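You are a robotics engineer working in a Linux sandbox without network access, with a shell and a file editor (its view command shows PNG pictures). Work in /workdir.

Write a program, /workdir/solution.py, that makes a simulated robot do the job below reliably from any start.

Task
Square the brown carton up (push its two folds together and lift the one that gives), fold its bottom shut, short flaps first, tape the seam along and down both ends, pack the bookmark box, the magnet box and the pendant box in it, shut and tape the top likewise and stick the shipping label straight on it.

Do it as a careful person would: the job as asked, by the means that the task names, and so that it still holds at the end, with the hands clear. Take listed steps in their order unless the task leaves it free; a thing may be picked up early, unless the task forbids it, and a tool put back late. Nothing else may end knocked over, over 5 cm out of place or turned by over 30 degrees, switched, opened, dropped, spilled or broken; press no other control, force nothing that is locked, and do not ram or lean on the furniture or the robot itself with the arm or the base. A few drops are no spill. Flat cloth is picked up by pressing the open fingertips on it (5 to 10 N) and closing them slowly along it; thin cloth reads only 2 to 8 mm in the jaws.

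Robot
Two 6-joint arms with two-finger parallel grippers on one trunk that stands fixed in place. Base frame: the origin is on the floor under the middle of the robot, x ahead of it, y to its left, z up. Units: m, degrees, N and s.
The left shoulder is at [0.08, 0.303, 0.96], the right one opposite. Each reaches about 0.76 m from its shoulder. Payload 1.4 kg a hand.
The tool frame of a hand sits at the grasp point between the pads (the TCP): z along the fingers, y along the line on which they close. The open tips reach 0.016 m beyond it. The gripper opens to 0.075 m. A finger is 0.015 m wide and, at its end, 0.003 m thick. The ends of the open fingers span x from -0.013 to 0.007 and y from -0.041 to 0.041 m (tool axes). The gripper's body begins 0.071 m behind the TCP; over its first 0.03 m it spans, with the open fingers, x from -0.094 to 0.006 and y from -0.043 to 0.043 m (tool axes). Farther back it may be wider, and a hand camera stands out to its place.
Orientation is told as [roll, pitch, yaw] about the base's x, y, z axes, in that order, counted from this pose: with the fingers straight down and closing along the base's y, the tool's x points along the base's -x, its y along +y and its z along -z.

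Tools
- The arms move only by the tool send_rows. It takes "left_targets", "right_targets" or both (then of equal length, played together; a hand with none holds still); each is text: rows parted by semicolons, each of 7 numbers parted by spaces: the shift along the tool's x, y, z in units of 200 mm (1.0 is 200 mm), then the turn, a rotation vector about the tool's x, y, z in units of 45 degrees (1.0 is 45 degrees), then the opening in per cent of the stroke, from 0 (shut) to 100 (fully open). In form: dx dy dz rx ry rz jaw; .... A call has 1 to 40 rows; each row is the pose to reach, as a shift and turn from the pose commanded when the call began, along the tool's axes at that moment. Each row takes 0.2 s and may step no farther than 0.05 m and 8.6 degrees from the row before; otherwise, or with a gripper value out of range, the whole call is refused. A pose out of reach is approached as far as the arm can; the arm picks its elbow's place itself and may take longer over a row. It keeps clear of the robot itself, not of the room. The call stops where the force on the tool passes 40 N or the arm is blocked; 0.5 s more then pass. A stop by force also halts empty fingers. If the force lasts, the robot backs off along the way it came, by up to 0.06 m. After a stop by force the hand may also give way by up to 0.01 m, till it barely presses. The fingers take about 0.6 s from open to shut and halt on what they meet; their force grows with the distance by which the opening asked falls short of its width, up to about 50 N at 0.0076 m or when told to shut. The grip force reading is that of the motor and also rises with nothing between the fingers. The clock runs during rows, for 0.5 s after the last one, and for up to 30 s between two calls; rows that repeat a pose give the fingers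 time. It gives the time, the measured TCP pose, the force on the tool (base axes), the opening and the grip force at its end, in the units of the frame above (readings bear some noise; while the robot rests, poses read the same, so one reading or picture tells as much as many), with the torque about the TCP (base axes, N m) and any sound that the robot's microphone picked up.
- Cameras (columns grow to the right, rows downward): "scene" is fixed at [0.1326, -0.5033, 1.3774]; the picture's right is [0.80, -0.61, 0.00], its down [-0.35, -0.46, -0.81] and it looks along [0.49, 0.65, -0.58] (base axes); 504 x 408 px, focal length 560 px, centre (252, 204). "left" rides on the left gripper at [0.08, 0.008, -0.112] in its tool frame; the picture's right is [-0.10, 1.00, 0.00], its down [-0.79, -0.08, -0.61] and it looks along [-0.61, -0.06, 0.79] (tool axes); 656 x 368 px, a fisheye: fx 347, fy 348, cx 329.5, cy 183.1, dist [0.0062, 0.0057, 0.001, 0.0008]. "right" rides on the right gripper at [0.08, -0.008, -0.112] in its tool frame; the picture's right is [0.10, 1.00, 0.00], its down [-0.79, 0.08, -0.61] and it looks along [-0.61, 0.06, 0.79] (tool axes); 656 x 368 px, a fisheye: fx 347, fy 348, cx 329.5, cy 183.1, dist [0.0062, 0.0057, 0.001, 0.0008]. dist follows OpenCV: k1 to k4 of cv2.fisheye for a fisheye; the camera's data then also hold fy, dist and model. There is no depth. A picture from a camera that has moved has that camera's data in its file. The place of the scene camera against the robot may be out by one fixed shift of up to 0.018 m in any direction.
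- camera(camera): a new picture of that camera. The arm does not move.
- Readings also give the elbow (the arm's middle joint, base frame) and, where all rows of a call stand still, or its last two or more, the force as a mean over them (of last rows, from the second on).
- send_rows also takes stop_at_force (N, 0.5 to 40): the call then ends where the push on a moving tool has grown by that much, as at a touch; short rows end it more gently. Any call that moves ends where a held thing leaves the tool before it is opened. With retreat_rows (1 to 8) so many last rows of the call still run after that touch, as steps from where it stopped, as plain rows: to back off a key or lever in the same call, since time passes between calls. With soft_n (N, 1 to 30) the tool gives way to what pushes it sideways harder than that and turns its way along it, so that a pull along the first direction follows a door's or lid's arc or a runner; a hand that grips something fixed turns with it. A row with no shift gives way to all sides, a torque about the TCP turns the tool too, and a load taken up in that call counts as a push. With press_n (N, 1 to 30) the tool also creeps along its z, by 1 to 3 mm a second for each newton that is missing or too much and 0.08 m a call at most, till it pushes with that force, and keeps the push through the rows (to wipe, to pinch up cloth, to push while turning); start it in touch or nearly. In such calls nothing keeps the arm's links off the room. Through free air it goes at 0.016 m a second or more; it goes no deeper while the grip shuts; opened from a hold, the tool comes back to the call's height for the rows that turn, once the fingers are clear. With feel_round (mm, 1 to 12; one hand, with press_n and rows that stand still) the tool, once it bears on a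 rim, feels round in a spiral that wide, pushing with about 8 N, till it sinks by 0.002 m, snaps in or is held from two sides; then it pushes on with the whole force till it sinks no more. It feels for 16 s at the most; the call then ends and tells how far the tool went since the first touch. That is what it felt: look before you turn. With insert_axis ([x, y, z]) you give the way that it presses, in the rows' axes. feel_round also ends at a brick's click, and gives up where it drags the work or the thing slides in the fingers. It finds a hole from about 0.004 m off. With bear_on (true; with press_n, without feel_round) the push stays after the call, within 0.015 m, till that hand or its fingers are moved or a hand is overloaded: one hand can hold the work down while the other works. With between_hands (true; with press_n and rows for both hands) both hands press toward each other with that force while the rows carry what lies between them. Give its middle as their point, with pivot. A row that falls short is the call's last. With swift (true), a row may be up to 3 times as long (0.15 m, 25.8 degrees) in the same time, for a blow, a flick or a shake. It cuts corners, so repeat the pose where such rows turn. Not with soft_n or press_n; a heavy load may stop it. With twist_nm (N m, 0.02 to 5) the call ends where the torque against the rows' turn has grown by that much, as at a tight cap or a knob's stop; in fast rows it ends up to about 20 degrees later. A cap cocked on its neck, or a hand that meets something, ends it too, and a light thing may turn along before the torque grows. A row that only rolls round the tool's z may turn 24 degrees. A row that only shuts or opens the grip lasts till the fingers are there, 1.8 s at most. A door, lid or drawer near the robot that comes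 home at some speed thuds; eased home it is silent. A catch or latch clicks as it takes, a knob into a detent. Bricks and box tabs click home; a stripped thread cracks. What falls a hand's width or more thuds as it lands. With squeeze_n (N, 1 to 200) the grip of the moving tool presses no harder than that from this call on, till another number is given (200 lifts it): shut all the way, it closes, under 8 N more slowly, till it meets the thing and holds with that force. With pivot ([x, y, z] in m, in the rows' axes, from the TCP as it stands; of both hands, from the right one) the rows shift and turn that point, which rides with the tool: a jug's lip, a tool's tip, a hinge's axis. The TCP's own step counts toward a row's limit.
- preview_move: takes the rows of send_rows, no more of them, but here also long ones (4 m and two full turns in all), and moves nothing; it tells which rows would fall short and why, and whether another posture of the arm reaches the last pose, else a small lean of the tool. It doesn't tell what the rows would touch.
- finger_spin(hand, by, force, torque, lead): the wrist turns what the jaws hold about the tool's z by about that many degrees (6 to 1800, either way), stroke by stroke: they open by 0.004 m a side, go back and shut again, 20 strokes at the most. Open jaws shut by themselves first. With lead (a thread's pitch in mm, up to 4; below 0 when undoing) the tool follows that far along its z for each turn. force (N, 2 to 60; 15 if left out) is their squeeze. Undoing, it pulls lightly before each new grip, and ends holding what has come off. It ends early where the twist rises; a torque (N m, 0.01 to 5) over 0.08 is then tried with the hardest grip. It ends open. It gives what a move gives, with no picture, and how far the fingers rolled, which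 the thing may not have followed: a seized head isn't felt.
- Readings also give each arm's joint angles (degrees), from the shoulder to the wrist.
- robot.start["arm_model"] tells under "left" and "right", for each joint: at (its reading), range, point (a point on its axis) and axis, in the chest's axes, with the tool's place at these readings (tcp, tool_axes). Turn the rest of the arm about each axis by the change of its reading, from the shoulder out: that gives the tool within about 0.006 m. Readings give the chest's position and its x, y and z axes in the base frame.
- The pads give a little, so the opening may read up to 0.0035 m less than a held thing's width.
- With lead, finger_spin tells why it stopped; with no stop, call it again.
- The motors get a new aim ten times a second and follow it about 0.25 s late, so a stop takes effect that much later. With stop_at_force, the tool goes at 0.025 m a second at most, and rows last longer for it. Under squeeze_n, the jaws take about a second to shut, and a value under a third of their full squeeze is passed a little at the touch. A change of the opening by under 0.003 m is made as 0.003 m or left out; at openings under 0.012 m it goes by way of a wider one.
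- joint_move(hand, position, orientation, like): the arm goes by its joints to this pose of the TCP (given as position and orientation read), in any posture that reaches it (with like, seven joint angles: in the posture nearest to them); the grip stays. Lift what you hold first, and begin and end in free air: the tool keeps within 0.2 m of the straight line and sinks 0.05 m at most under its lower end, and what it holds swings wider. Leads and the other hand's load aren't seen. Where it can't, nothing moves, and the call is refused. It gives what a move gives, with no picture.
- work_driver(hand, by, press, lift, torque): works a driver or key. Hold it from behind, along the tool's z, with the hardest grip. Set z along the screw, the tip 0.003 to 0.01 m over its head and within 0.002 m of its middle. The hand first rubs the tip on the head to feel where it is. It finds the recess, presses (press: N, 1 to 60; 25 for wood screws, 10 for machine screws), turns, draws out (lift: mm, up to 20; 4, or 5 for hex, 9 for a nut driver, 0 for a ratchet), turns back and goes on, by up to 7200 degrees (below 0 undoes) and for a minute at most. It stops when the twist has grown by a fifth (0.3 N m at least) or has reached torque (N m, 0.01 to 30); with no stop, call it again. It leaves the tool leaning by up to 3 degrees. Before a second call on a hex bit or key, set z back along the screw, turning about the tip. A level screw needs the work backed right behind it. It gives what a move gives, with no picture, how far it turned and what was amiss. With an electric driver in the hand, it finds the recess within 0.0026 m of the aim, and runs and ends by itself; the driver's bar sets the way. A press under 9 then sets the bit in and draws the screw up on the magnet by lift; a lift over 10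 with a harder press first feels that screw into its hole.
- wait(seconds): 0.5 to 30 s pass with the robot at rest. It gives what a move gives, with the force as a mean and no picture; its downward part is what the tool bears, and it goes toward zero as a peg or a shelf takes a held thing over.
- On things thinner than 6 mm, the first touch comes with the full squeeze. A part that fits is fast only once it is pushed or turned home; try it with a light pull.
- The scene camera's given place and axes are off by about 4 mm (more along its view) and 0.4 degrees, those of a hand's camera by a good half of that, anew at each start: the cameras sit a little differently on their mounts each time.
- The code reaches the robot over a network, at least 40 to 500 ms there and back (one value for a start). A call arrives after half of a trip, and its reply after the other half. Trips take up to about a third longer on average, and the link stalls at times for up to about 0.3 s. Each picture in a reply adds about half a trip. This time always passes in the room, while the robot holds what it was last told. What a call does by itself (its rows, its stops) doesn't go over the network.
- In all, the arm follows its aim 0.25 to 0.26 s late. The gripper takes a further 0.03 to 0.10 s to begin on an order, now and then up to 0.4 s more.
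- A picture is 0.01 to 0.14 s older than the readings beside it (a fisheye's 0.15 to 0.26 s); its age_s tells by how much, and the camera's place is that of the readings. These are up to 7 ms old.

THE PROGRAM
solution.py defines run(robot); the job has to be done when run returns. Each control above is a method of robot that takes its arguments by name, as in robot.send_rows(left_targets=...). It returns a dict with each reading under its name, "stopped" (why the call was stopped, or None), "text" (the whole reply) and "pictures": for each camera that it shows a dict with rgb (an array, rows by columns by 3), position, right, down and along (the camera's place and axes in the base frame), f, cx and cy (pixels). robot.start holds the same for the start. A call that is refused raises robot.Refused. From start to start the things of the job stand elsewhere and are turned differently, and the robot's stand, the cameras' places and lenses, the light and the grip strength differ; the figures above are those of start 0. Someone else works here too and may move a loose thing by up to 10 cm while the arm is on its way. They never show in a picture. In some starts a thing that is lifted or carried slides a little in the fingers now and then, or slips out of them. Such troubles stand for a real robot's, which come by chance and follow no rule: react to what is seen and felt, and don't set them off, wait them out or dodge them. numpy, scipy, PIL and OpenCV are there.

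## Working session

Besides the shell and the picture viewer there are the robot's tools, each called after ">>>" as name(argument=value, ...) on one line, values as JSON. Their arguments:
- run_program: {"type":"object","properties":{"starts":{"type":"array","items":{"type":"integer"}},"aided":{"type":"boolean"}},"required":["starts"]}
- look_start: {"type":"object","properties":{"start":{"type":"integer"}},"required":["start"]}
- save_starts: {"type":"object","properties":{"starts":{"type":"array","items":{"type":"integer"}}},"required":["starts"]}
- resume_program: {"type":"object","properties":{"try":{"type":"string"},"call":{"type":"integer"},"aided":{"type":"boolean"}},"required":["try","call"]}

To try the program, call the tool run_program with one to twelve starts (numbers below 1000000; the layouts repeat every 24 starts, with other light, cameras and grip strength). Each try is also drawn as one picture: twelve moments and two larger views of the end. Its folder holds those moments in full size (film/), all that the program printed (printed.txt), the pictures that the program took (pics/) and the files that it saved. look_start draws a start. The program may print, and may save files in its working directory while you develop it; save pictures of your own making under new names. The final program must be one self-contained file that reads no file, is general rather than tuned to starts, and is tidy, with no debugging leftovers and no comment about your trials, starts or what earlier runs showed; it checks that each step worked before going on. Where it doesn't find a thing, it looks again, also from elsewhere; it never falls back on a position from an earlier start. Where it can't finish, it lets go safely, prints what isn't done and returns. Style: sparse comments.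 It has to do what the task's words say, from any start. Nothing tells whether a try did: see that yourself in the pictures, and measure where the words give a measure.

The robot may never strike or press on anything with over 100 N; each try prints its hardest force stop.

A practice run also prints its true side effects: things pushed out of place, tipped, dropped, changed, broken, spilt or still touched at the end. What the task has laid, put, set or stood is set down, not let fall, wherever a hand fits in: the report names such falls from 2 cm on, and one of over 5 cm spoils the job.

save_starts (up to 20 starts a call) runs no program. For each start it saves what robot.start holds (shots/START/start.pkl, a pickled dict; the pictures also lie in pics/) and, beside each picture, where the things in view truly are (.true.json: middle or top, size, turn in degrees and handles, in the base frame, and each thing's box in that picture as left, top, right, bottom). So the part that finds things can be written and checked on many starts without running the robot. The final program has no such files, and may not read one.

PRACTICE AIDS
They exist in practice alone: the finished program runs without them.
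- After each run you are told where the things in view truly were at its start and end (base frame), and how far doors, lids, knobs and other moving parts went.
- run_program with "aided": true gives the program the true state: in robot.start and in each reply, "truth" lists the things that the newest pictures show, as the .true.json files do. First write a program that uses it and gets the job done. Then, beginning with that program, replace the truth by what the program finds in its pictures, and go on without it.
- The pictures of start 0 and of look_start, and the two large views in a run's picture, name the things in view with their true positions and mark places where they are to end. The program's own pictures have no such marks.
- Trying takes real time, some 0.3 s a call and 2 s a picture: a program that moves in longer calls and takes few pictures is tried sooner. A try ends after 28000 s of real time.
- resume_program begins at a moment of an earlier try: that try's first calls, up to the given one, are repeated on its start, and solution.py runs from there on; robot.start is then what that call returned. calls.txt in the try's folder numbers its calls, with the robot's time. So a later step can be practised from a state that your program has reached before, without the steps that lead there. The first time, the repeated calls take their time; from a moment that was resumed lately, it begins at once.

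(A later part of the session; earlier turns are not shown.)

```bash
cd /workdir && wc -l src/*.py && cat src/m_job.py
```

```text
   122 src/a_base.py
    90 src/b_arm.py
    84 src/c_cam.py
   143 src/d_rig.py
   112 src/e_space.py
   138 src/f_fit.py
   226 src/g_things.py
    97 src/h_calib.py
   164 src/i_poses.py
   241 src/j_place.py
   226 src/k_boxes.py
   205 src/l_gun.py
   453 src/m_job.py
  2301 total
# ---------------------------------------------------------------- the carton

def both(function):
    return {h: function(h) for h in HANDS}


class Job(Gun):
    def choose_station(self):
        """The carton's place for folding, taping and packing."""
        fixed = self.blocks("carton", "gun", *BOXES)
        body = np.array([(x, y, 0.02, 0.001) for x in np.linspace(-HALF_L, HALF_L, 7) for y in np.linspace(-HALF_W, HALF_W, 5)])
        boxes = [lying(T, BOXES[name][1]) for name, T in self.boxes.items()]

        def score(C):
            deck, there = UPTURNED.height, placed(C, body)
            rooms = [room(h, on_short_flap(C, h, deck, 160, 4), on_long_flap(C, h, deck, 0, off=0.015)) for h in HANDS]
            rooms += [room("left", astride(C, deck + 0.08)), room("right", *packing_way(C, "bookmark", -7))]
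            gun = placed(rolling(C, -0.126, 0.05, 80), GUN_BALLS)
            need = min(min(rooms) * 0.002, self.on_table(there), beside(there, fixed) - 0.02, beside(gun, fixed), 0.02)
            return need + 0.3 * min(beside(there, boxes) - 0.03, 0) - 0.02 * norm(C[:2, 3] - (0.43, -0.13))

        spots = [flat_pose(x, y, yaw) for x in np.arange(0.42, 0.5, 0.01) for y in np.arange(-0.16, -0.065, 0.01) for yaw in (-89, -85)]
        self.station, value = first_good(spots, score, 1)
        if value < -0.03:
            raise Failed("there is no place to work on the carton")

    def plan_squaring(self):
        """Choose each hand's pitch and where the raised carton is bent over; returns the room that this takes."""
        C, fixed = self.carton, self.blocks("carton", "gun", *BOXES)
        ahead = self.station @ pose((0, 0.036, 0))
        leaning = np.array([(x, y, z, 0.005) for x, z in ((-0.2, 0.09), (-0.11, 0.01), (0, 0.01)) for y in (-0.12, 0, 0.12)])

        def poses(hand, pitch, D):
            if hand == "left":
                return [at_fold(C, hand, FOLD_A - 0.011, z, pitch) for z in (0.008, 0.05)] + leaving_fold(D, pitch)
            return ([at_fold(C, hand, FOLD_B + 0.02, z, pitch) for z in (0.008, 0.05)]
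                    + [at_fold(F, hand, *fold_at(a), pitch) for F, a in ((C, 45), (C, 86), (D, 86))])

        def pitch_for(hand, D):
            return first_good((20, 28, 12, 36), lambda pitch: self.slack(hand, poses(hand, pitch, D), fixed), 0.012)

        def score(D):
            return min(self.slack("right", [on_ridge(D, a, 6) for a in (88, 134)], fixed), beside(placed(D, leaning), fixed),
                       *[min(pitch_for(h, D)[1], room(h, on_end(D, h, -0.036, HALF_W, 30)) * 0.002) for h in HANDS])

        within = sorted((C @ pose((s, 0, 0)) for s in np.arange(0.05, 0.111, 0.02)), key=lambda D: gap(D, ahead)[0])
        D = first_good([blend(D, ahead, s) for s in (0, 0.25, 0.5, 0.75, 1) for D in within], score, 0.012)[0]
        self.bending, self.pitch = D, both(lambda h: pitch_for(h, D)[0])
        keep_out = [Block(blend(C, D, s), (HALF_L, FLAP_END - 0.005, 0.1)) for s in (0.5, 1)] + [Block(D, (0.13, 0.11, 0.1))]
        for h in HANDS:
            balls = placed(inv(C), arm_balls(h, poses(h, self.pitch[h], D)[0], 0))
            low = balls[balls[:, 2] - balls[:, 3] < 0.048]
            a, b = (low[:, :3] - low[:, 3:]).min(0), (low[:, :3] + low[:, 3:]).max(0)
            keep_out.append(Block(C @ pose((a + b) / 2), (b - a) / 2 + (0.004, 0.004, 0.1)))
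        tube = D @ pose((0, -0.036, 0))
        return keep_out + [Block(blend(tube, self.station, s), (HALF_L + 0.012, HALF_W + 0.015, 0.1)) for s in (0, 0.25, 0.5, 0.75)]

    def make_room(self):
        for _ in range(3):
            self.choose_station()
            keep_out = self.plan_squaring() + [Block(self.station, (HALF_L + 0.02, HALF_W + 0.025, 0.1))]
            self.rest("left")
            if self.gun_home is None:
                self.locate_gun(self.gun @ TURNING)
                self.gun_home = self.gun
            self.gun_turned = self.gun_spot(keep_out)
            self.turn_gun(self.gun_turned)
            self.clear_table(keep_out)
            if self.find_flat_again() < 0.02:
                return

    def find_flat_again(self):
        before, found = self.carton, []
        self.bulk, self.form, self.shear = FLAT_BULK, None, 88.0
        for h in HANDS:
            if apart(self.partner(h), arm_balls(h, at_fold(before, h, 0.075, 0.2), 0)) < 0.05:
                self.rest(other(h))
            near = at_fold(self.carton, h, 0.075 + 0.15 * MIRROR[h], 0.12)
            found.append(self.seek(lambda views: find_flat(views[-1:]), "flat carton", h, apply(self.carton, FLAT_BULK[0]),
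                                   distances=(0.28, 0.36), near=near))
        self.carton = blend(*found, 0.5)
        return gap(before, self.carton)[0]

    def feel_table(self, poses):
        """How far above or below these poses each hand meets the table: as measured, and as commanded."""
        rig, found = self.rig, {}
        rig.move(speed=0.06, **{h: up(T, 0.012) for h, T in poses.items()})
        rig.move(speed=0.02, hold=1, **{h: up(T, 0.008) for h, T in poses.items()})
        first = both(lambda h: (rig.at[h][2, 3] - rig.cmd[h][2, 3], rig.force(h)[2]))
        for height in np.arange(0.007, -0.018, -0.0012):
            todo = [h for h in poses if h not in found]
            if not todo:
                return found
            rig.move(hold=1, **{h: up(poses[h], height) for h in todo})
            for h in todo:
                lag, force = np.subtract((rig.at[h][2, 3] - rig.cmd[h][2, 3], rig.force(h)[2]), first[h])
                if lag > 0.0012 and force > 2 or force > 7:
                    found[h] = (rig.at[h][2, 3] - poses[h][2, 3], height)
        raise Failed("the table is not felt")

    def raise_fold(self, hardest):
        """Push the folds together and lift the right one till the end walls stand; tells whether it gave."""
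        rig, C, D, flat = self.rig, self.carton, self.bending, self.form is None
        first = 2 if flat else 90 - self.shear
        beyond = {"left": (FOLD_A - 0.011, 0.0), "right": vec(0.016, 0) + fold_at(first)}

        def hover(hand, height):
            return up(at_fold(self.carton, hand, *beyond[hand], self.pitch[hand]), height)

        for h in HANDS:
            self.travel(h, hover(h, 0.05), jaw=0.0)
        seen = find_flat([rig.look("scene")]) if flat else None
        if seen is not None and gap(seen, C)[0] > 0.025:
            return False
        felt = self.feel_table({h: hover(h, 0) for h in HANDS[:1 + flat]})
        print("   felt", felt, self.pitch, None if seen is None else gap(seen, C))  # DEBUG
        C = C @ pose((-0.011, 0, 0))
        level = {"left": felt["left"][1] + 0.001, "right": felt["right"][0] + 0.0063 if flat else 0.0}
        crease = level["right"]

        def at_folds(F, angle, lifted=0.0, slack=0.0):
            along, height = fold_at(angle)
            return {"left": at_fold(F, "left", FOLD_A, level["left"] + lifted, self.pitch["left"], lifted * 400),
                    "right": at_fold(F, "right", along + slack, level["right"] + height, self.pitch["right"])}

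        def clamp(*stages, speed=0.03):
            paths = both(lambda h: [])
            for angle, force, *rest in stages:
                F, lifted = rest or (C, 0)
                along, height = fold_at(angle)
                push, poses = unit(F[:3, 0] * (along + 0.11) + EZ * height) * force, at_folds(F, angle, lifted)
                for h, load in (("left", push * (1, 1, 0)), ("right", -push)):
                    paths[h].append(pushing(h, poses[h], (load, apply(poses[h], (0.007, 0, 0.016)))))
            stop = rig.move(speed=speed, hold=2, **paths)
            st(rig, str(stages[-1][:2])); rig.look("scene"); print("      ", angles())  # DEBUG
            return stop, norm(apply(rig.at["left"], TIP) - apply(rig.at["right"], TIP))

        for slack in (0.025, 0.023):
            rig.move(speed=0.03, hold=1, **at_folds(C, first, slack=slack))
            level["right"] = crease - (rig.at["right"][2, 3] - rig.cmd["right"][2, 3])
        clamp((first, 0))
        if flat:
            stop, span = clamp((2, 7))
            for force in np.linspace(8, hardest, 5):
                stop = stop or clamp((8, force))[0]
            if not stop:
                stop, shorter = clamp((14, 17), (20, 12), (30, 9), (35, 7), speed=0.05)
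            if stop or shorter > span - 0.008:
                clamp((8, 6), (2, 3), speed=0.05)
                rig.move(**both(lambda h: [hover(h, z) for z in (0.01, 0.05)]))
                return False
        clamp(*[stage for stage in ((40, 6), (50, 5), (60, 4), (70, 3), (80, 3), (86, 3)) if stage[0] > first], speed=0.06)
        clamp((86, 1.5, C, 0.012))
        clamp(*[(86, 2.5, blend(C, D, s), 0.012) for s in (0.25, 0.5, 0.75, 1)], speed=0.05)
        rig.move(right=[on_ridge(D, 88, 4), on_ridge(D, 97, 6)], speed=0.04, hold=2)
        rig.move(left=leaving_fold(D, self.pitch["left"]))
        self.set_carton(D, TUBE)
        return True

    def bend_over(self, seconds):
        """Bend the walls' creases well past square, so that they spring back to it."""
        rig, C = self.rig, self.carton
        rig.move(right=[on_ridge(C, a, 6) for a in (105, 115, 125, 134)], speed=0.05)
        rig.wait(seconds)
        rig.move(right=[on_ridge(C, a, 3) for a in (125, 115, 105)] + [on_ridge(C, 95, 0), up(on_ridge(C, 92, 0), 0.04)], speed=0.05)

    def square(self):
        for hardest in (26, 30, 33, 33):
            if self.raise_fold(hardest):
                self.bend_over(20)
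                self.measure("right", "left")
                if self.shear < 12:
                    return
            elif self.find_flat_again() > 0.02:
                self.make_room()
        raise Failed("the carton does not square up")

    def hinge(self, keys, force, weight):
        """Take the carton between two fingertips and lead them through keys of (frame, across, height, pitch)."""
        rig, (first, last) = self.rig, (keys[0], keys[-1])
        for h in HANDS:
            self.travel(h, on_end(first[0], h, *first[1:], off=0.025), jaw=0.0)
        rig.move(speed=0.04, hold=2, **both(lambda h: [on_end(first[0], h, *first[1:], off=0.002), on_end(first[0], h, *first[1:], force)]))
        if len(keys) > 6: rig.move(speed=0.06, hold=2, **both(lambda h: [on_end(key[0], h, *key[1:], force, 0, weight) for key in keys[1:5]])); rig.look("scene"); report(self); keys = keys[4:]  # DEBUG
        stop = rig.move(speed=0.06, hold=2, **both(lambda h: [on_end(key[0], h, *key[1:], force, 0, weight) for key in keys[1:-1]]))
        rig.move(speed=0.03, hold=1, **both(lambda h: on_end(last[0], h, *last[1:], force / 3)))
        rig.move(speed=0.05, **both(lambda h: [on_end(last[0], h, *last[1:], off=off) for off in (0.003, 0.03)]))
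        return stop

    def stand_up(self):
        """Lift the tube off-centre, so that it swings bottom up, and set it on its top flaps."""
        start, S = self.carton @ pose((0, -0.036, 0)), self.station
        keys = ((0, HALF_W, 30), (0, 0.13, 30), (0.1, 0.17, 30), (0.3, 0.195, 28), (0.5, 0.2, 25), (1, 0.19, 20), (1, 0.174, 20), (1, 0.168, 20))
        self.hinge([(blend(start, S, s), 0, height, pitch) for s, height, pitch in keys], 5, 1.2)
        self.set_carton(S, TALL)
        self.settle()

    def settle(self):
        """Measure the carton, and carry it back to its station if it has left it."""
        for _ in range(3):
            found = self.measure(*HANDS)
            off = gap(self.carton, self.station)
            if off[0] < 0.02 and off[1] < 6:
                return found
            height, lift = (0.085, 0.0) if self.form in (OPEN, SHUT, AJAR[SHUT]) else (0.16, 0.01)
            keys = ((self.carton, 0), (self.carton, lift), (self.station, lift), (self.station, 0), (self.station, 0))
            self.hinge([(C, 0, height + z, 20) for C, z in keys], 7, 1.2 if lift else 0)
            self.carton = self.station
        raise Failed("the carton does not stay in its place")

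    def fold_short_flaps(self, deck, seconds):
        """Both together, far past level, so that they spring back to it."""
        rig, C = self.rig, self.carton
        for h in HANDS:
            self.travel(h, on_short_flap(C, h, deck, 0, off=0.025), jaw=0.0)
        rig.move(speed=0.05, **both(lambda h: on_short_flap(C, h, deck, 0, off=0.003)))
        way = [(a, 1.5) for a in range(15, 121, 15)] + [(135, 3), (150, 4), (160, 4)]
        rig.move(speed=0.04, hold=1, **both(lambda h: [on_short_flap(C, h, deck, *key) for key in way]))
        rig.wait(seconds)
        st(rig, "short"); rig.look("scene"); print("      ", angles())  # DEBUG
        rig.move(speed=0.05, **both(lambda h: [on_short_flap(C, h, deck, a) for a in range(150, 40, -15)]
                                    + [up(on_short_flap(C, h, deck, 45, off=0.02), 0.04)]))

    def fold_long_flaps(self, deck):
        """Both together, with no more force than it takes; returns the angle up to which they were under the fingers."""
        rig, C = self.rig, self.carton
        for h in ("right", "left"):
            self.travel(h, up(on_long_flap(C, h, deck, 0, off=0.015), 0.035), jaw=0.0)
        rig.move(speed=0.05, **both(lambda h: [on_long_flap(C, h, deck, 0, off=off) for off in (0.015, 0.002)]))
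        marks = np.arange(-10, 105, 1.0)
        tips = [np.array([apply(on_long_flap(C, h, deck, a), TIP) for a in marks]) for h in HANDS]
        angle, peak, forces = 0.0, 0.0, vec(3, 3)
        for _ in range(26):
            goal = min(angle + (9 if 20 < angle < 50 else 12), 93)
            if rig.move(speed=0.05, hold=1, **{h: on_long_flap(C, h, deck, goal, force) for h, force in zip(HANDS, forces)}):
                break
            each = marks[[np.linalg.norm(way - apply(rig.at[h], TIP), axis=1).argmin() for h, way in zip(HANDS, tips)]]
            rig.look("scene"); print(f"     goal {goal:.0f} F {forces.round(1)}", each, angles())  # DEBUG
            peak, lags = max(peak, forces.mean()), goal - each - 3
            forces = np.clip(forces + 0.2 * lags + 0.12 * lags.mean(), 2, 11)
            if forces.mean() < peak / 2 - 0.5:
                angle = min(angle, 70)
                break
            angle = each.min()
            if angle > 84:
                break
        if angle > 78:
            rig.wait(8)
        back = [a for a in (75, 60, 45, 30, 15) if 35 < a < angle] + [min(angle, 35)]
        rig.move(speed=0.06, **both(lambda h: [on_long_flap(C, h, deck, a) for a in back]
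                                    + [up(on_long_flap(C, h, deck, back[-1], off=0.015), 0.04)]))
        return angle

    def shut(self, form, angle=0.0):
        """Fold the flaps of one face; the short ones are passed over once the long ones stand at an angle."""
        for seconds in (20, 30, 30, 30):
            if angle < 20:
                self.fold_short_flaps(form.height, seconds)
            last = self.fold_long_flaps(form.height)
            angle = max(angle, last)
            self.set_carton(self.carton, AJAR[form])
            if last <= 78:
                self.bulk = ((0, 0, form.half[2] + 0.037), form.half + (0, 0, 0.037))
            self.settle()
            if last > 78:
                return
        raise Failed("the flaps do not fold down")

    def tape_lies(self, found, hand, line, side, need):
        """Whether tape covers a line on the carton; looks more closely if the pictures at hand don't show it."""
        if any(tape_share(view, C, *line) > need for view, C in found):
            return True
        points, views = apply(self.carton, chain(*line[:2], 6)), []
        for _ in range(2):
            views += self.view_from(hand, points.mean(0), (0.24, 0.32), (55, 90) if side[2] else (25, 50),
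                                    avoid=views, show=points, side=side)
            if views and tape_share(views[-1], self.carton, *line) > need:
                return True
        return False

    def tails_lie(self, found):
        return all(self.tape_lies([(view, C)], view.name, tail_line(self.form, view.name), -inward(C, view.name), 0.6)
                   for view, C in found)

    def seam_lies(self, found, deck):
        return self.tape_lies(found, "right", seam_line(deck), EZ, 0.85)

    def seal(self, form):
        deck = form.height
        for attempt in range(4):
            if not self.tape(deck):
                self.set_carton(self.carton, AJAR[form])
                if not self.seam_lies(self.settle(), deck):
                    if attempt % 2:
                        self.shut(form, 45)
                    continue
            self.set_carton(self.carton, form)
            found = self.settle()
            if self.seam_lies(found, deck) and self.tails_lie(found):
                return
        raise Failed("the tape does not stay on the seam")

    def turn_over(self):
        """Lift the carton off-centre twice: it swings onto its far side, and from there onto its bottom."""
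        S = self.station
        for _ in range(5):
            C = self.carton
            if self.form is UPTURNED:
                self.hinge([(C, -0.055, 0.115, 25), (C, -0.05, 0.145, 25), (C, -0.04, 0.175, 25), (C, -0.03, 0.192, 25),
                            (S, 0.022, 0.192, 25), (S, 0.03, 0.17, 25), (S, 0.0255, 0.14, 25), (S, 0.0255, 0.129, 25)], 5, 1.2)
            else:
                self.hinge([(C, -0.009, 0.0725, 32), (C, -0.009, 0.1, 32), (C, -0.005, 0.125, 32), (C, 0, 0.145, 30),
                            (S, -0.012, 0.145, 18), (S, -0.006, 0.105, 18), (S, -0.006, 0.093, 18)], 5, 1.2)
            self.recognise()
            if self.form is OPEN:
                return self.settle()
            self.measure(*HANDS)
        raise Failed("the carton does not turn over")

    def recognise(self):
        """Tell from its outline and its tape which way up the carton stands at its station."""
        self.carton, self.bulk = self.station, ((0, 0, 0.09), (0.125, 0.13, 0.095))
        views = [self.view_carton(h, lambda views: views[-1]) for h in ("right", "left")]
        guesses = []
        for form in (UPTURNED, LYING, OPEN):
            fits = [find_carton(view, form, self.station) for view in views]
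            merit = sum(share + tape_share(view, C, *tail_line(form, view.name))
                        + (tape_share(view, C, *seam_line(form.height)) - 0.3 if form is UPTURNED else 0)
                        for view, (C, _, share) in zip(views, fits))
            guesses.append((merit, blend(fits[0][0], fits[1][0], 0.5), form))
        print("   merits", [round(g[0], 2) for g in guesses]); report(self)  # DEBUG
        self.set_carton(*highest(guesses)[1:])

    def take_label(self):
        rig = self.rig
        for _ in range(3):
            blocks = self.blocks("label")
            options = [(twist, pitch, side) for twist in (0, -12, 12, -24, 24, -35, 35) for pitch in (30, 38) for side in (1, -1)]

            def score(option):
                H = self.label @ label_grasp(*option)
                return min(self.slack("left", [H, H @ pose((0, 0, -0.045))], blocks, 0.025),
                           room("left", self.labelling(option, -0.057, 0.013), self.labelling(option, -0.045, 0.11)) * 0.002)

            option, value = first_good(options, score, 0.012)
            if value < 0.002:
                break
            old = self.label
            self.label = self.seek(lambda views: find_label(views, old[:3, 3]), "label", "left", apply(old, (0, 0, FEEDER_TOP)),
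                                   distances=(0.2, 0.26), near=up(old @ label_grasp(*option), 0.06))
            if gap(old, self.label)[0] > 0.02:
                continue
            H, out = self.label @ label_grasp(*option), -self.label[:3, 0]
            self.travel("left", shifted(H, out * 0.047 + EZ * 0.013), jaw=0.025)
            rig.move(left=[shifted(H, out * 0.03), H], speed=0.04, hold=2)
            if rig.grip("left", 200) < 0.0001:
                rig.release("left", 0.025)
                rig.move(left=shifted(H, out * 0.047))
                continue
            rig.move(left=[shifted(H, out * 0.032 + EZ * 0.01), shifted(H, out * 0.06 + EZ * 0.058), shifted(H, out * 0.06 + EZ * 0.13)], speed=0.04)
            st(rig, "label", ["left"]); self.snapshot("left")  # DEBUG
            return option
        raise Failed("the label cannot be taken")

    def labelling(self, option, along, height):
        """The left hand's pose with the label's near end at this place over the carton."""
        return self.carton @ pose((along, -0.029, SHUT.height + height), label_grasp(option[0], 20, option[2])[:3, :3])

    def stick_label(self):
        rig = self.rig
        self.rest("right")
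        self.measure("left")
        option, C = self.take_label(), self.carton

        def dab(along, across, height, force=0.0):
            point = apply(C, (along, across - 0.029, SHUT.height + height))
            return pushing("right", tip_at(point, end_axes(C, "right", 25, 8)), (-EZ * force, point))

        self.travel("right", dab(0.14, 0, 0.07), jaw=0.0)
        self.load["left"] = np.array([(x, 0, z, 0.025) for x in (-0.02, 0.02) for z in (0.03, 0.07, 0.1)])
        self.travel("left", self.labelling(option, -0.045, 0.11))
        self.load["left"], rig.held["left"] = None, 0.0
        rig.move(left=[self.labelling(option, *key) for key in ((-0.043, 0.067), (-0.05, 0.042), (-0.057, 0.015))], speed=0.03, hold=2)
        rig.move(right=[dab(0.03, 0, 0.025), dab(0.03, 0, 0.003), dab(0.03, 0, 0, 5)], speed=0.05, hold=2)
        rig.release("left", 0.008)
        rig.move(left=[self.labelling(option, -0.09, 0.022), self.labelling(option, -0.14, 0.07)], speed=0.04)
        self.rest("left")
        way = [dab(0.03, 0, 0.01)]
        for along, across in ((0, 0), (-0.04, 0.02), (-0.04, -0.02), (0, -0.02), (0.042, -0.02), (0.042, 0.02), (0, 0.02)):
            way += [dab(along, across, 0.008), dab(along, across, 0, 6), dab(along, across, 0, 6), dab(along, across, 0.008)]
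        rig.move(right=way + [dab(0.08, 0, 0.06)], speed=0.05)
        middle = apply(C, (0, -0.029, SHUT.height))
        self.seek(lambda views: white_at(views[-1], middle), "label on the carton", "right", middle, elevations=(65, 90))

    def recover(self):
        """Find the thing that has slipped from the fingers."""
        hand, name = self.carried[:2] if self.carried else ("left", "label")
        below = self.rig.at[hand][:3, 3] * (1, 1, 0) + EZ * TABLE
        self.load[hand], self.carried = None, None
        self.back_off()
        self.rest(other(hand))
        if name == "gun":
            self.gun = self.hunt(find_gun, "tape gun", below)
        elif name in BOXES and not (self.form is OPEN and self.lies_inside(name)):
            self.boxes[name] = self.hunt(lambda views: find_box(views, name), name + " box", below)

    def attempt(self, step):
        for _ in range(4):
            try:
                return step()
            except Slipped:
                print("  SLIPPED", self.carried and self.carried[1], self.rig.at["right"][:3, 3])  # DEBUG
                self.recover()
        raise Failed("things keep slipping from the fingers")

    def let_go(self):
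        self.back_off()
        if self.carried and self.carried[1] == "gun":
            self.put_gun(self.carried[2])
        elif self.carried:
            self.set_down(*self.carried)
        self.rest("right", "left")

    def steps(self):
        yield "finding the things", self.survey
        yield "making room", self.make_room
        yield "squaring the carton up", self.square
        yield "standing it bottom up", self.stand_up
        yield "shutting its bottom", lambda: self.shut(UPTURNED)
        yield "taping its bottom", lambda: self.seal(UPTURNED)
        yield "turning it over", self.turn_over
        for name in BOXES:
            yield f"packing the {name} box", lambda name=name: self.pack(name)
        yield "shutting its top", lambda: (self.settle(), self.shut(SHUT))
        yield "taping its top", lambda: self.seal(SHUT)
        yield "putting the tape gun back", lambda: self.turn_gun(self.gun_home)
        yield "sticking the label on", self.stick_label
        yield "clearing the hands", lambda: self.rest("right", "left")


def run(robot):
    job = Job(robot)
    steps = list(job.steps())
    try:
        while steps:
            job.attempt(steps[0][1])
            steps.pop(0)
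    except Exception as reason:
        print(f"Stopped: {reason}. Not done: {', '.join(name for name, _ in steps)}.")
        try:
            job.let_go()
        except Exception as reason:
            print(f"The hands are not clear: {reason}.")
```

```bash
cd /workdir && cat src/a_base.py src/b_arm.py src/d_rig.py
```

```text
import itertools
import math

import cv2
import numpy as np
from scipy.optimize import least_squares
from scipy.spatial.transform import Rotation

TABLE = 0.74
EX, EY, EZ = np.eye(3)
DOWN = np.diag([-1.0, 1.0, -1.0])
STROKE = 0.075
HANDS = ("left", "right")


class Failed(Exception):
    pass


class Slipped(Failed):
    pass


# ---------------------------------------------------------------- geometry

def vec(*a):
    return np.array(a, float)


def unit(v):
    v = np.asarray(v, float)
    return v / np.linalg.norm(v)


def norm(v):
    return float(np.linalg.norm(v))


def wrap(deg, period=360.0):
    return (deg + period / 2) % period - period / 2


def highest(entries):
    return max(entries, key=lambda entry: entry[0])


def sin(deg):
    return math.sin(math.radians(deg))


def cos(deg):
    return math.cos(math.radians(deg))


def heading(v):
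    return math.degrees(math.atan2(v[1], v[0]))


def expm(w):
    return cv2.Rodrigues(np.asarray(w, float))[0]


def logm(R):
    return Rotation.from_matrix(R).as_rotvec()


def rot(axis, deg):
    return expm(unit(axis) * math.radians(deg))


def pose(p=(0, 0, 0), R=None):
    T = np.eye(4)
    T[:3, 3] = p
    if R is not None:
        T[:3, :3] = R
    return T


def flat_pose(x, y, yaw, z=TABLE):
    return pose((x, y, z), rot(EZ, yaw))


def inv(T):
    return pose(-T[:3, :3].T @ T[:3, 3], T[:3, :3].T)


def apply(T, p):
    return np.asarray(p, float) @ T[:3, :3].T + T[:3, 3]


def shifted(T, d):
    return pose(T[:3, 3] + d, T[:3, :3])


def turned(T, point, axis, deg):
    R = rot(axis, deg)
    return pose(point + R @ (T[:3, 3] - point), R @ T[:3, :3])


def blend(A, B, s):
    w = logm(A[:3, :3].T @ B[:3, :3])
    return pose(A[:3, 3] + s * (B[:3, 3] - A[:3, 3]), A[:3, :3] @ expm(s * w))


def gap(A, B):
    c = (np.trace(A[:3, :3].T @ B[:3, :3]) - 1) / 2
    return norm(A[:3, 3] - B[:3, 3]), math.degrees(math.acos(min(1.0, max(-1.0, c))))


def aim(z, x):
    """Tool axes with the fingers along z and the camera's side toward x."""
    z = unit(z)
    x = unit(np.asarray(x, float) - np.dot(x, z) * z)
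    return np.column_stack([x, np.cross(z, x), z])


def from_rpy(rpy):
    return Rotation.from_euler("xyz", rpy, degrees=True).as_matrix() @ DOWN


def to_rpy(R):
    return Rotation.from_matrix(R @ DOWN).as_euler("xyz", degrees=True)
# ---------------------------------------------------------------- arm kinematics

MIRROR = {"left": -1.0, "right": 1.0}
LOW = vec(-148, -88, 2, -88, 2, -118)
HIGH = vec(173, 118, 175, 88, 178, 118)
SHOULDER_Z = 0.96
UPPER, FORE, WRIST = 0.264, math.hypot(0.245, 0.06), 0.074
FORE_BEND = math.atan2(0.245, 0.06)
WRIST_TO_TCP = vec(0.044, 0, 0.1663)
STIFFNESS = vec(300, 300, 300, 13.6, 13.6, 12)


def solve_arm(hand, T):
    """Joint angles for a tool pose and how far (degrees) they stay from the nearest limit."""
    s = MIRROR[hand]
    R = T[:3, :3]
    w = T[:3, 3] - R @ WRIST_TO_TCP - (0.06, -0.3 * s, SHOULDER_Z)
    a1 = math.atan2(w[1], w[0])
    c, n = math.cos(a1), math.sin(a1)
    M = np.array([[c, n, 0], [-n, c, 0], [0, 0, 1]]) @ R @ DOWN
    pitch = math.atan2(M[0, 2], M[2, 2])
    a5 = math.asin(max(-1.0, min(1.0, M[1, 2])))
    a6 = -math.atan2(M[1, 0], M[1, 1])
    r = math.hypot(w[0], w[1]) - 0.02 + WRIST * math.sin(pitch)
    z = w[2] + WRIST * math.cos(pitch)
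    d = math.hypot(r, z)
    over = max(0.0, d - (UPPER + FORE - 1e-4))
    d = max(d - over, 0.03)
    inner = math.acos((UPPER ** 2 + d * d - FORE ** 2) / (2 * UPPER * d))
    bend = math.acos((d * d - UPPER ** 2 - FORE ** 2) / (2 * UPPER * FORE))
    a2 = math.atan2(r, z) - inner
    a3 = bend - FORE_BEND
    q = np.degrees([s * a1, a2, a3, pitch - a2 - a3, s * a5, s * a6]) + (0, 0, 90, 90, 90, 0)
    q[3] = wrap(q[3])
    room = min((q - LOW).min(), (HIGH - q).min(), math.degrees(bend) - 15 - over * 500, (norm(w) - 0.16) * 500)
    return q, float(room)


def arm_frames(hand, q):
    """Poses of the upper arm, the forearm, the wrist's first link and the tool."""
    s = MIRROR[hand]
    R = rot(EZ, s * q[0])
    upper = pose(vec(0.06, -0.3 * s, SHOULDER_Z) + R @ (0.02, 0, 0), R @ rot(EY, q[1]))
    fore = upper @ pose((0, 0, UPPER), rot(EY, q[2] - 90))
    wrist = fore @ pose((0.245, 0, 0.06), rot(EY, q[3] - 90))
    R = rot(EX, -s * (q[4] - 90)) @ rot(EZ, -s * q[5]) @ DOWN
    return upper, fore, wrist, wrist @ pose(R @ WRIST_TO_TCP - (0, 0, WRIST), R)


def room(hand, *poses):
    return min(solve_arm(hand, T)[1] for T in poses)


def within_reach(hand, T):
    q, spare = solve_arm(hand, T)
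    if spare >= 1:
        return T
    q = np.clip(q, LOW + 1, HIGH - 1)
    q[2] = max(q[2], 105 - math.degrees(FORE_BEND))
    return arm_frames(hand, q)[-1]


def jacobian(hand, q):
    """Columns: TCP shift (m) and turn (rad) for one radian of each joint."""
    T = arm_frames(hand, q)[-1]
    J = np.zeros((6, 6))
    for i in range(6):
        U = arm_frames(hand, q + 0.01 * np.eye(6)[i])[-1]
        J[:, i] = np.r_[U[:3, 3] - T[:3, 3], logm(U[:3, :3] @ T[:3, :3].T)] / math.radians(0.01)
    return J


def levers(hand, q):
    """The lever (m) of the hand's weight about each joint, counted from a middle posture."""
    upper, fore, wrist, T = arm_frames(hand, q)
    knuckle = apply(wrist, (0, 0, -WRIST))
    axes = vec(EZ, upper[:3, 1], fore[:3, 1], wrist[:3, 1], -MIRROR[hand] * wrist[:3, 0], MIRROR[hand] * T[:3, 2])
    arms = apply(T, (-0.035, 0, -0.11)) - vec(knuckle, upper[:3, 3], fore[:3, 3], wrist[:3, 3], knuckle, knuckle)
    return axes[:, 1] * arms[:, 0] - axes[:, 0] * arms[:, 1] - (0, 0.35, 0.25, 0.05, 0, 0)


def pushing(hand, T, *loads):
    """The pose to ask for so that the soft arm stays at T while it exerts each (force, point)."""
    wrench = np.zeros(6)
    for load in loads:
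        force, point = load if isinstance(load, tuple) else (load, T[:3, 3])
        wrench += np.r_[force, np.cross(point - T[:3, 3], force)]
    q = solve_arm(hand, T)[0]
    give = np.degrees(jacobian(hand, q).T @ wrench / STIFFNESS)
    return arm_frames(hand, q + give)[-1] @ inv(arm_frames(hand, q)[-1]) @ T
# ---------------------------------------------------------------- motion

class Rig:
    """Both arms, moved by absolute poses."""

    def __init__(self, robot):
        self.robot = robot
        self.cmd, self.asked, self.at, self.read, self.cast = {}, {}, {}, {}, {}
        self.offset = {h: np.zeros((2, 6)) for h in HANDS}
        self.mount = {c: np.eye(4) for c in HANDS + ("scene",)}
        self.held, self.gentle, self.heard = dict.fromkeys(HANDS, 0.0), set(), ""
        self.take(robot.start)
        self.resync(*HANDS)
        self.jaw = {h: self.opening(h) for h in HANDS}

    def resync(self, *hands):
        for h in hands:
            self.cmd[h], self.asked[h] = self.at[h].copy(), self.read[h].copy()

    def corrected(self, hand, T, sign=1.0):
        """The true pose for a read one, or (sign -1) the pose to ask for."""
        q = solve_arm(hand, T)[0]
        fixed, sag = self.offset[hand]
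        return arm_frames(hand, q + sign * (fixed + sag * levers(hand, q)))[-1] @ inv(arm_frames(hand, q)[-1]) @ T

    def recount(self):
        self.cmd = {h: self.corrected(h, self.asked[h]) for h in HANDS}
        self.take(self.last)

    def take(self, reply):
        if "left_position" in reply:
            self.last = reply
            self.heard += str(reply.get("heard") or "")
            for h in HANDS:
                self.read[h] = pose(reply[h + "_position"], from_rpy(reply[h + "_orientation"]))
                self.at[h] = self.corrected(h, self.read[h])
        return reply

    def opening(self, hand):
        return float(self.last[hand + "_opening"])

    def check_grips(self):
        for h, width in self.held.items():
            if self.jaw[h] == 0 and self.opening(h) < max(width - 0.005, width / 3):
                self.held[h] = 0.0
                self.resync(*HANDS)
                raise Slipped(f"the {h} hand has lost its load")

    def force(self, hand):
        return np.array(self.last[hand + "_force"], float)

    def joints(self, hand):
        return np.delete(np.array(self.last[hand + "_joint angles"], float), 2)

    def look(self, camera, data=None):
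        if data is None:
            data = self.robot.camera(camera=camera)["pictures"][camera]
        view = View(data, self.cast.get(camera))
        self.cast.setdefault(camera, view.cast)
        view.name, view.given, view.read = camera, view.T.copy(), self.read.get(camera)
        if camera in HANDS:
            for part in hand_hulls(self.opening(camera)):
                view.hide_hull(apply(view.read, part))
        self.repose(view)
        for h in HANDS:
            if h != camera:
                view.hide_balls(arm_balls(h, self.at[h], self.opening(h)))
                view.hide_hull(apply(self.at[h], np.vstack(hand_hulls(self.opening(h)))))
        return view

    def repose(self, view):
        view.T = view.given @ self.mount[view.name]
        if view.name in HANDS:
            view.T = self.corrected(view.name, view.read) @ inv(view.read) @ view.T

    def wait(self, seconds):
        self.take(self.robot.wait(seconds=seconds))

    def play(self, tracks, **options):
        """Send per-hand lists of (pose, opening), one entry a row."""
        emptied = {h for h in self.gentle & set(tracks) if not self.held[h]}
        if emptied:
            options, self.gentle = {"squeeze_n": 200, **options}, self.gentle - emptied
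        n = max(len(t) for t in tracks.values())
        tracks = {h: list(t) + [t[-1]] * (n - len(t)) for h, t in tracks.items()}
        size = math.ceil(n / math.ceil(n / 40))
        for first in range(0, n, size):
            args, ends = {}, {}
            for h, track in tracks.items():
                rows, ask, back = [], self.asked[h], inv(self.asked[h])
                for T, jaw in track[first:first + size]:
                    if room(h, self.corrected(h, T, -1)) < 0: print("OUT OF REACH", h, solve_arm(h, T)[0].round())  # DEBUG
                    goal = within_reach(h, self.corrected(h, T, -1))
                    ask = blend(ask, goal, 1 / max(1.0, *np.divide(gap(ask, goal), (0.049, 8.5))))
                    D = back @ ask
                    row = [*D[:3, 3] / 0.2, *np.degrees(logm(D[:3, :3])) / 45, np.clip(jaw / STROKE * 100, 0, 100)]
                    rows.append(" ".join(f"{v:.5f}" for v in row))
                args[h + "_targets"], ends[h] = "; ".join(rows), (T, ask, jaw)
            reply = self.take(self.robot.send_rows(**args, **options))
            for h, end in ends.items():
                self.cmd[h], self.asked[h], self.jaw[h] = end
            self.check_grips()
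            if reply["stopped"]:
                self.wait(0.5)
                self.resync(*HANDS)
                return reply["stopped"]
            short = [h for h in HANDS if f"{h} hand out of reach" in reply["text"]]
            if short:
                self.resync(*short)
                return "out of reach"
        return None

    def move(self, speed=0.12, turn=35.0, hold=0, jaw=None, options=None, **paths):
        """Lead hands through lists of poses; lists of equal length are kept in step."""
        paths = {h: [self.cmd[h]] + (p if isinstance(p, list) else [p]) for h, p in paths.items()}
        legs = max(len(p) for p in paths.values())
        paths = {h: p + [p[-1]] * (legs - len(p)) for h, p in paths.items()}
        cost = [0.0]
        for i in range(1, legs):
            gaps = np.array([gap(p[i - 1], p[i]) for p in paths.values()])
            cost.append(cost[-1] + max(1e-6, (gaps / (min(speed * 0.2, 0.045), min(turn * 0.2, 8.0))).max()))
        n = max(1, math.ceil(cost[-1]))
        marks = np.interp(np.arange(1, n + 1) * cost[-1] / n, cost, np.arange(legs))
        tracks = {}
        for h, p in paths.items():
            want = jaw.get(h, self.jaw[h]) if isinstance(jaw, dict) else self.jaw[h] if jaw is None else jaw
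            tracks[h] = []
            for m in marks:
                i = min(int(m), legs - 2)
                tracks[h].append((blend(p[i], p[i + 1], m - i), want))
            tracks[h] += [tracks[h][-1]] * hold
        return self.play(tracks, **(options or {}))

    def grip(self, hand, squeeze):
        """Shut the jaws with this force; returns their opening."""
        self.play({hand: [(self.cmd[hand], 0.0)] * 7}, squeeze_n=squeeze)
        self.held[hand] = self.opening(hand)
        self.gentle.add(hand)
        return self.held[hand]

    def release(self, hand, width):
        self.play({hand: [(self.cmd[hand], width)] * 3})
        self.held[hand] = 0.0
```

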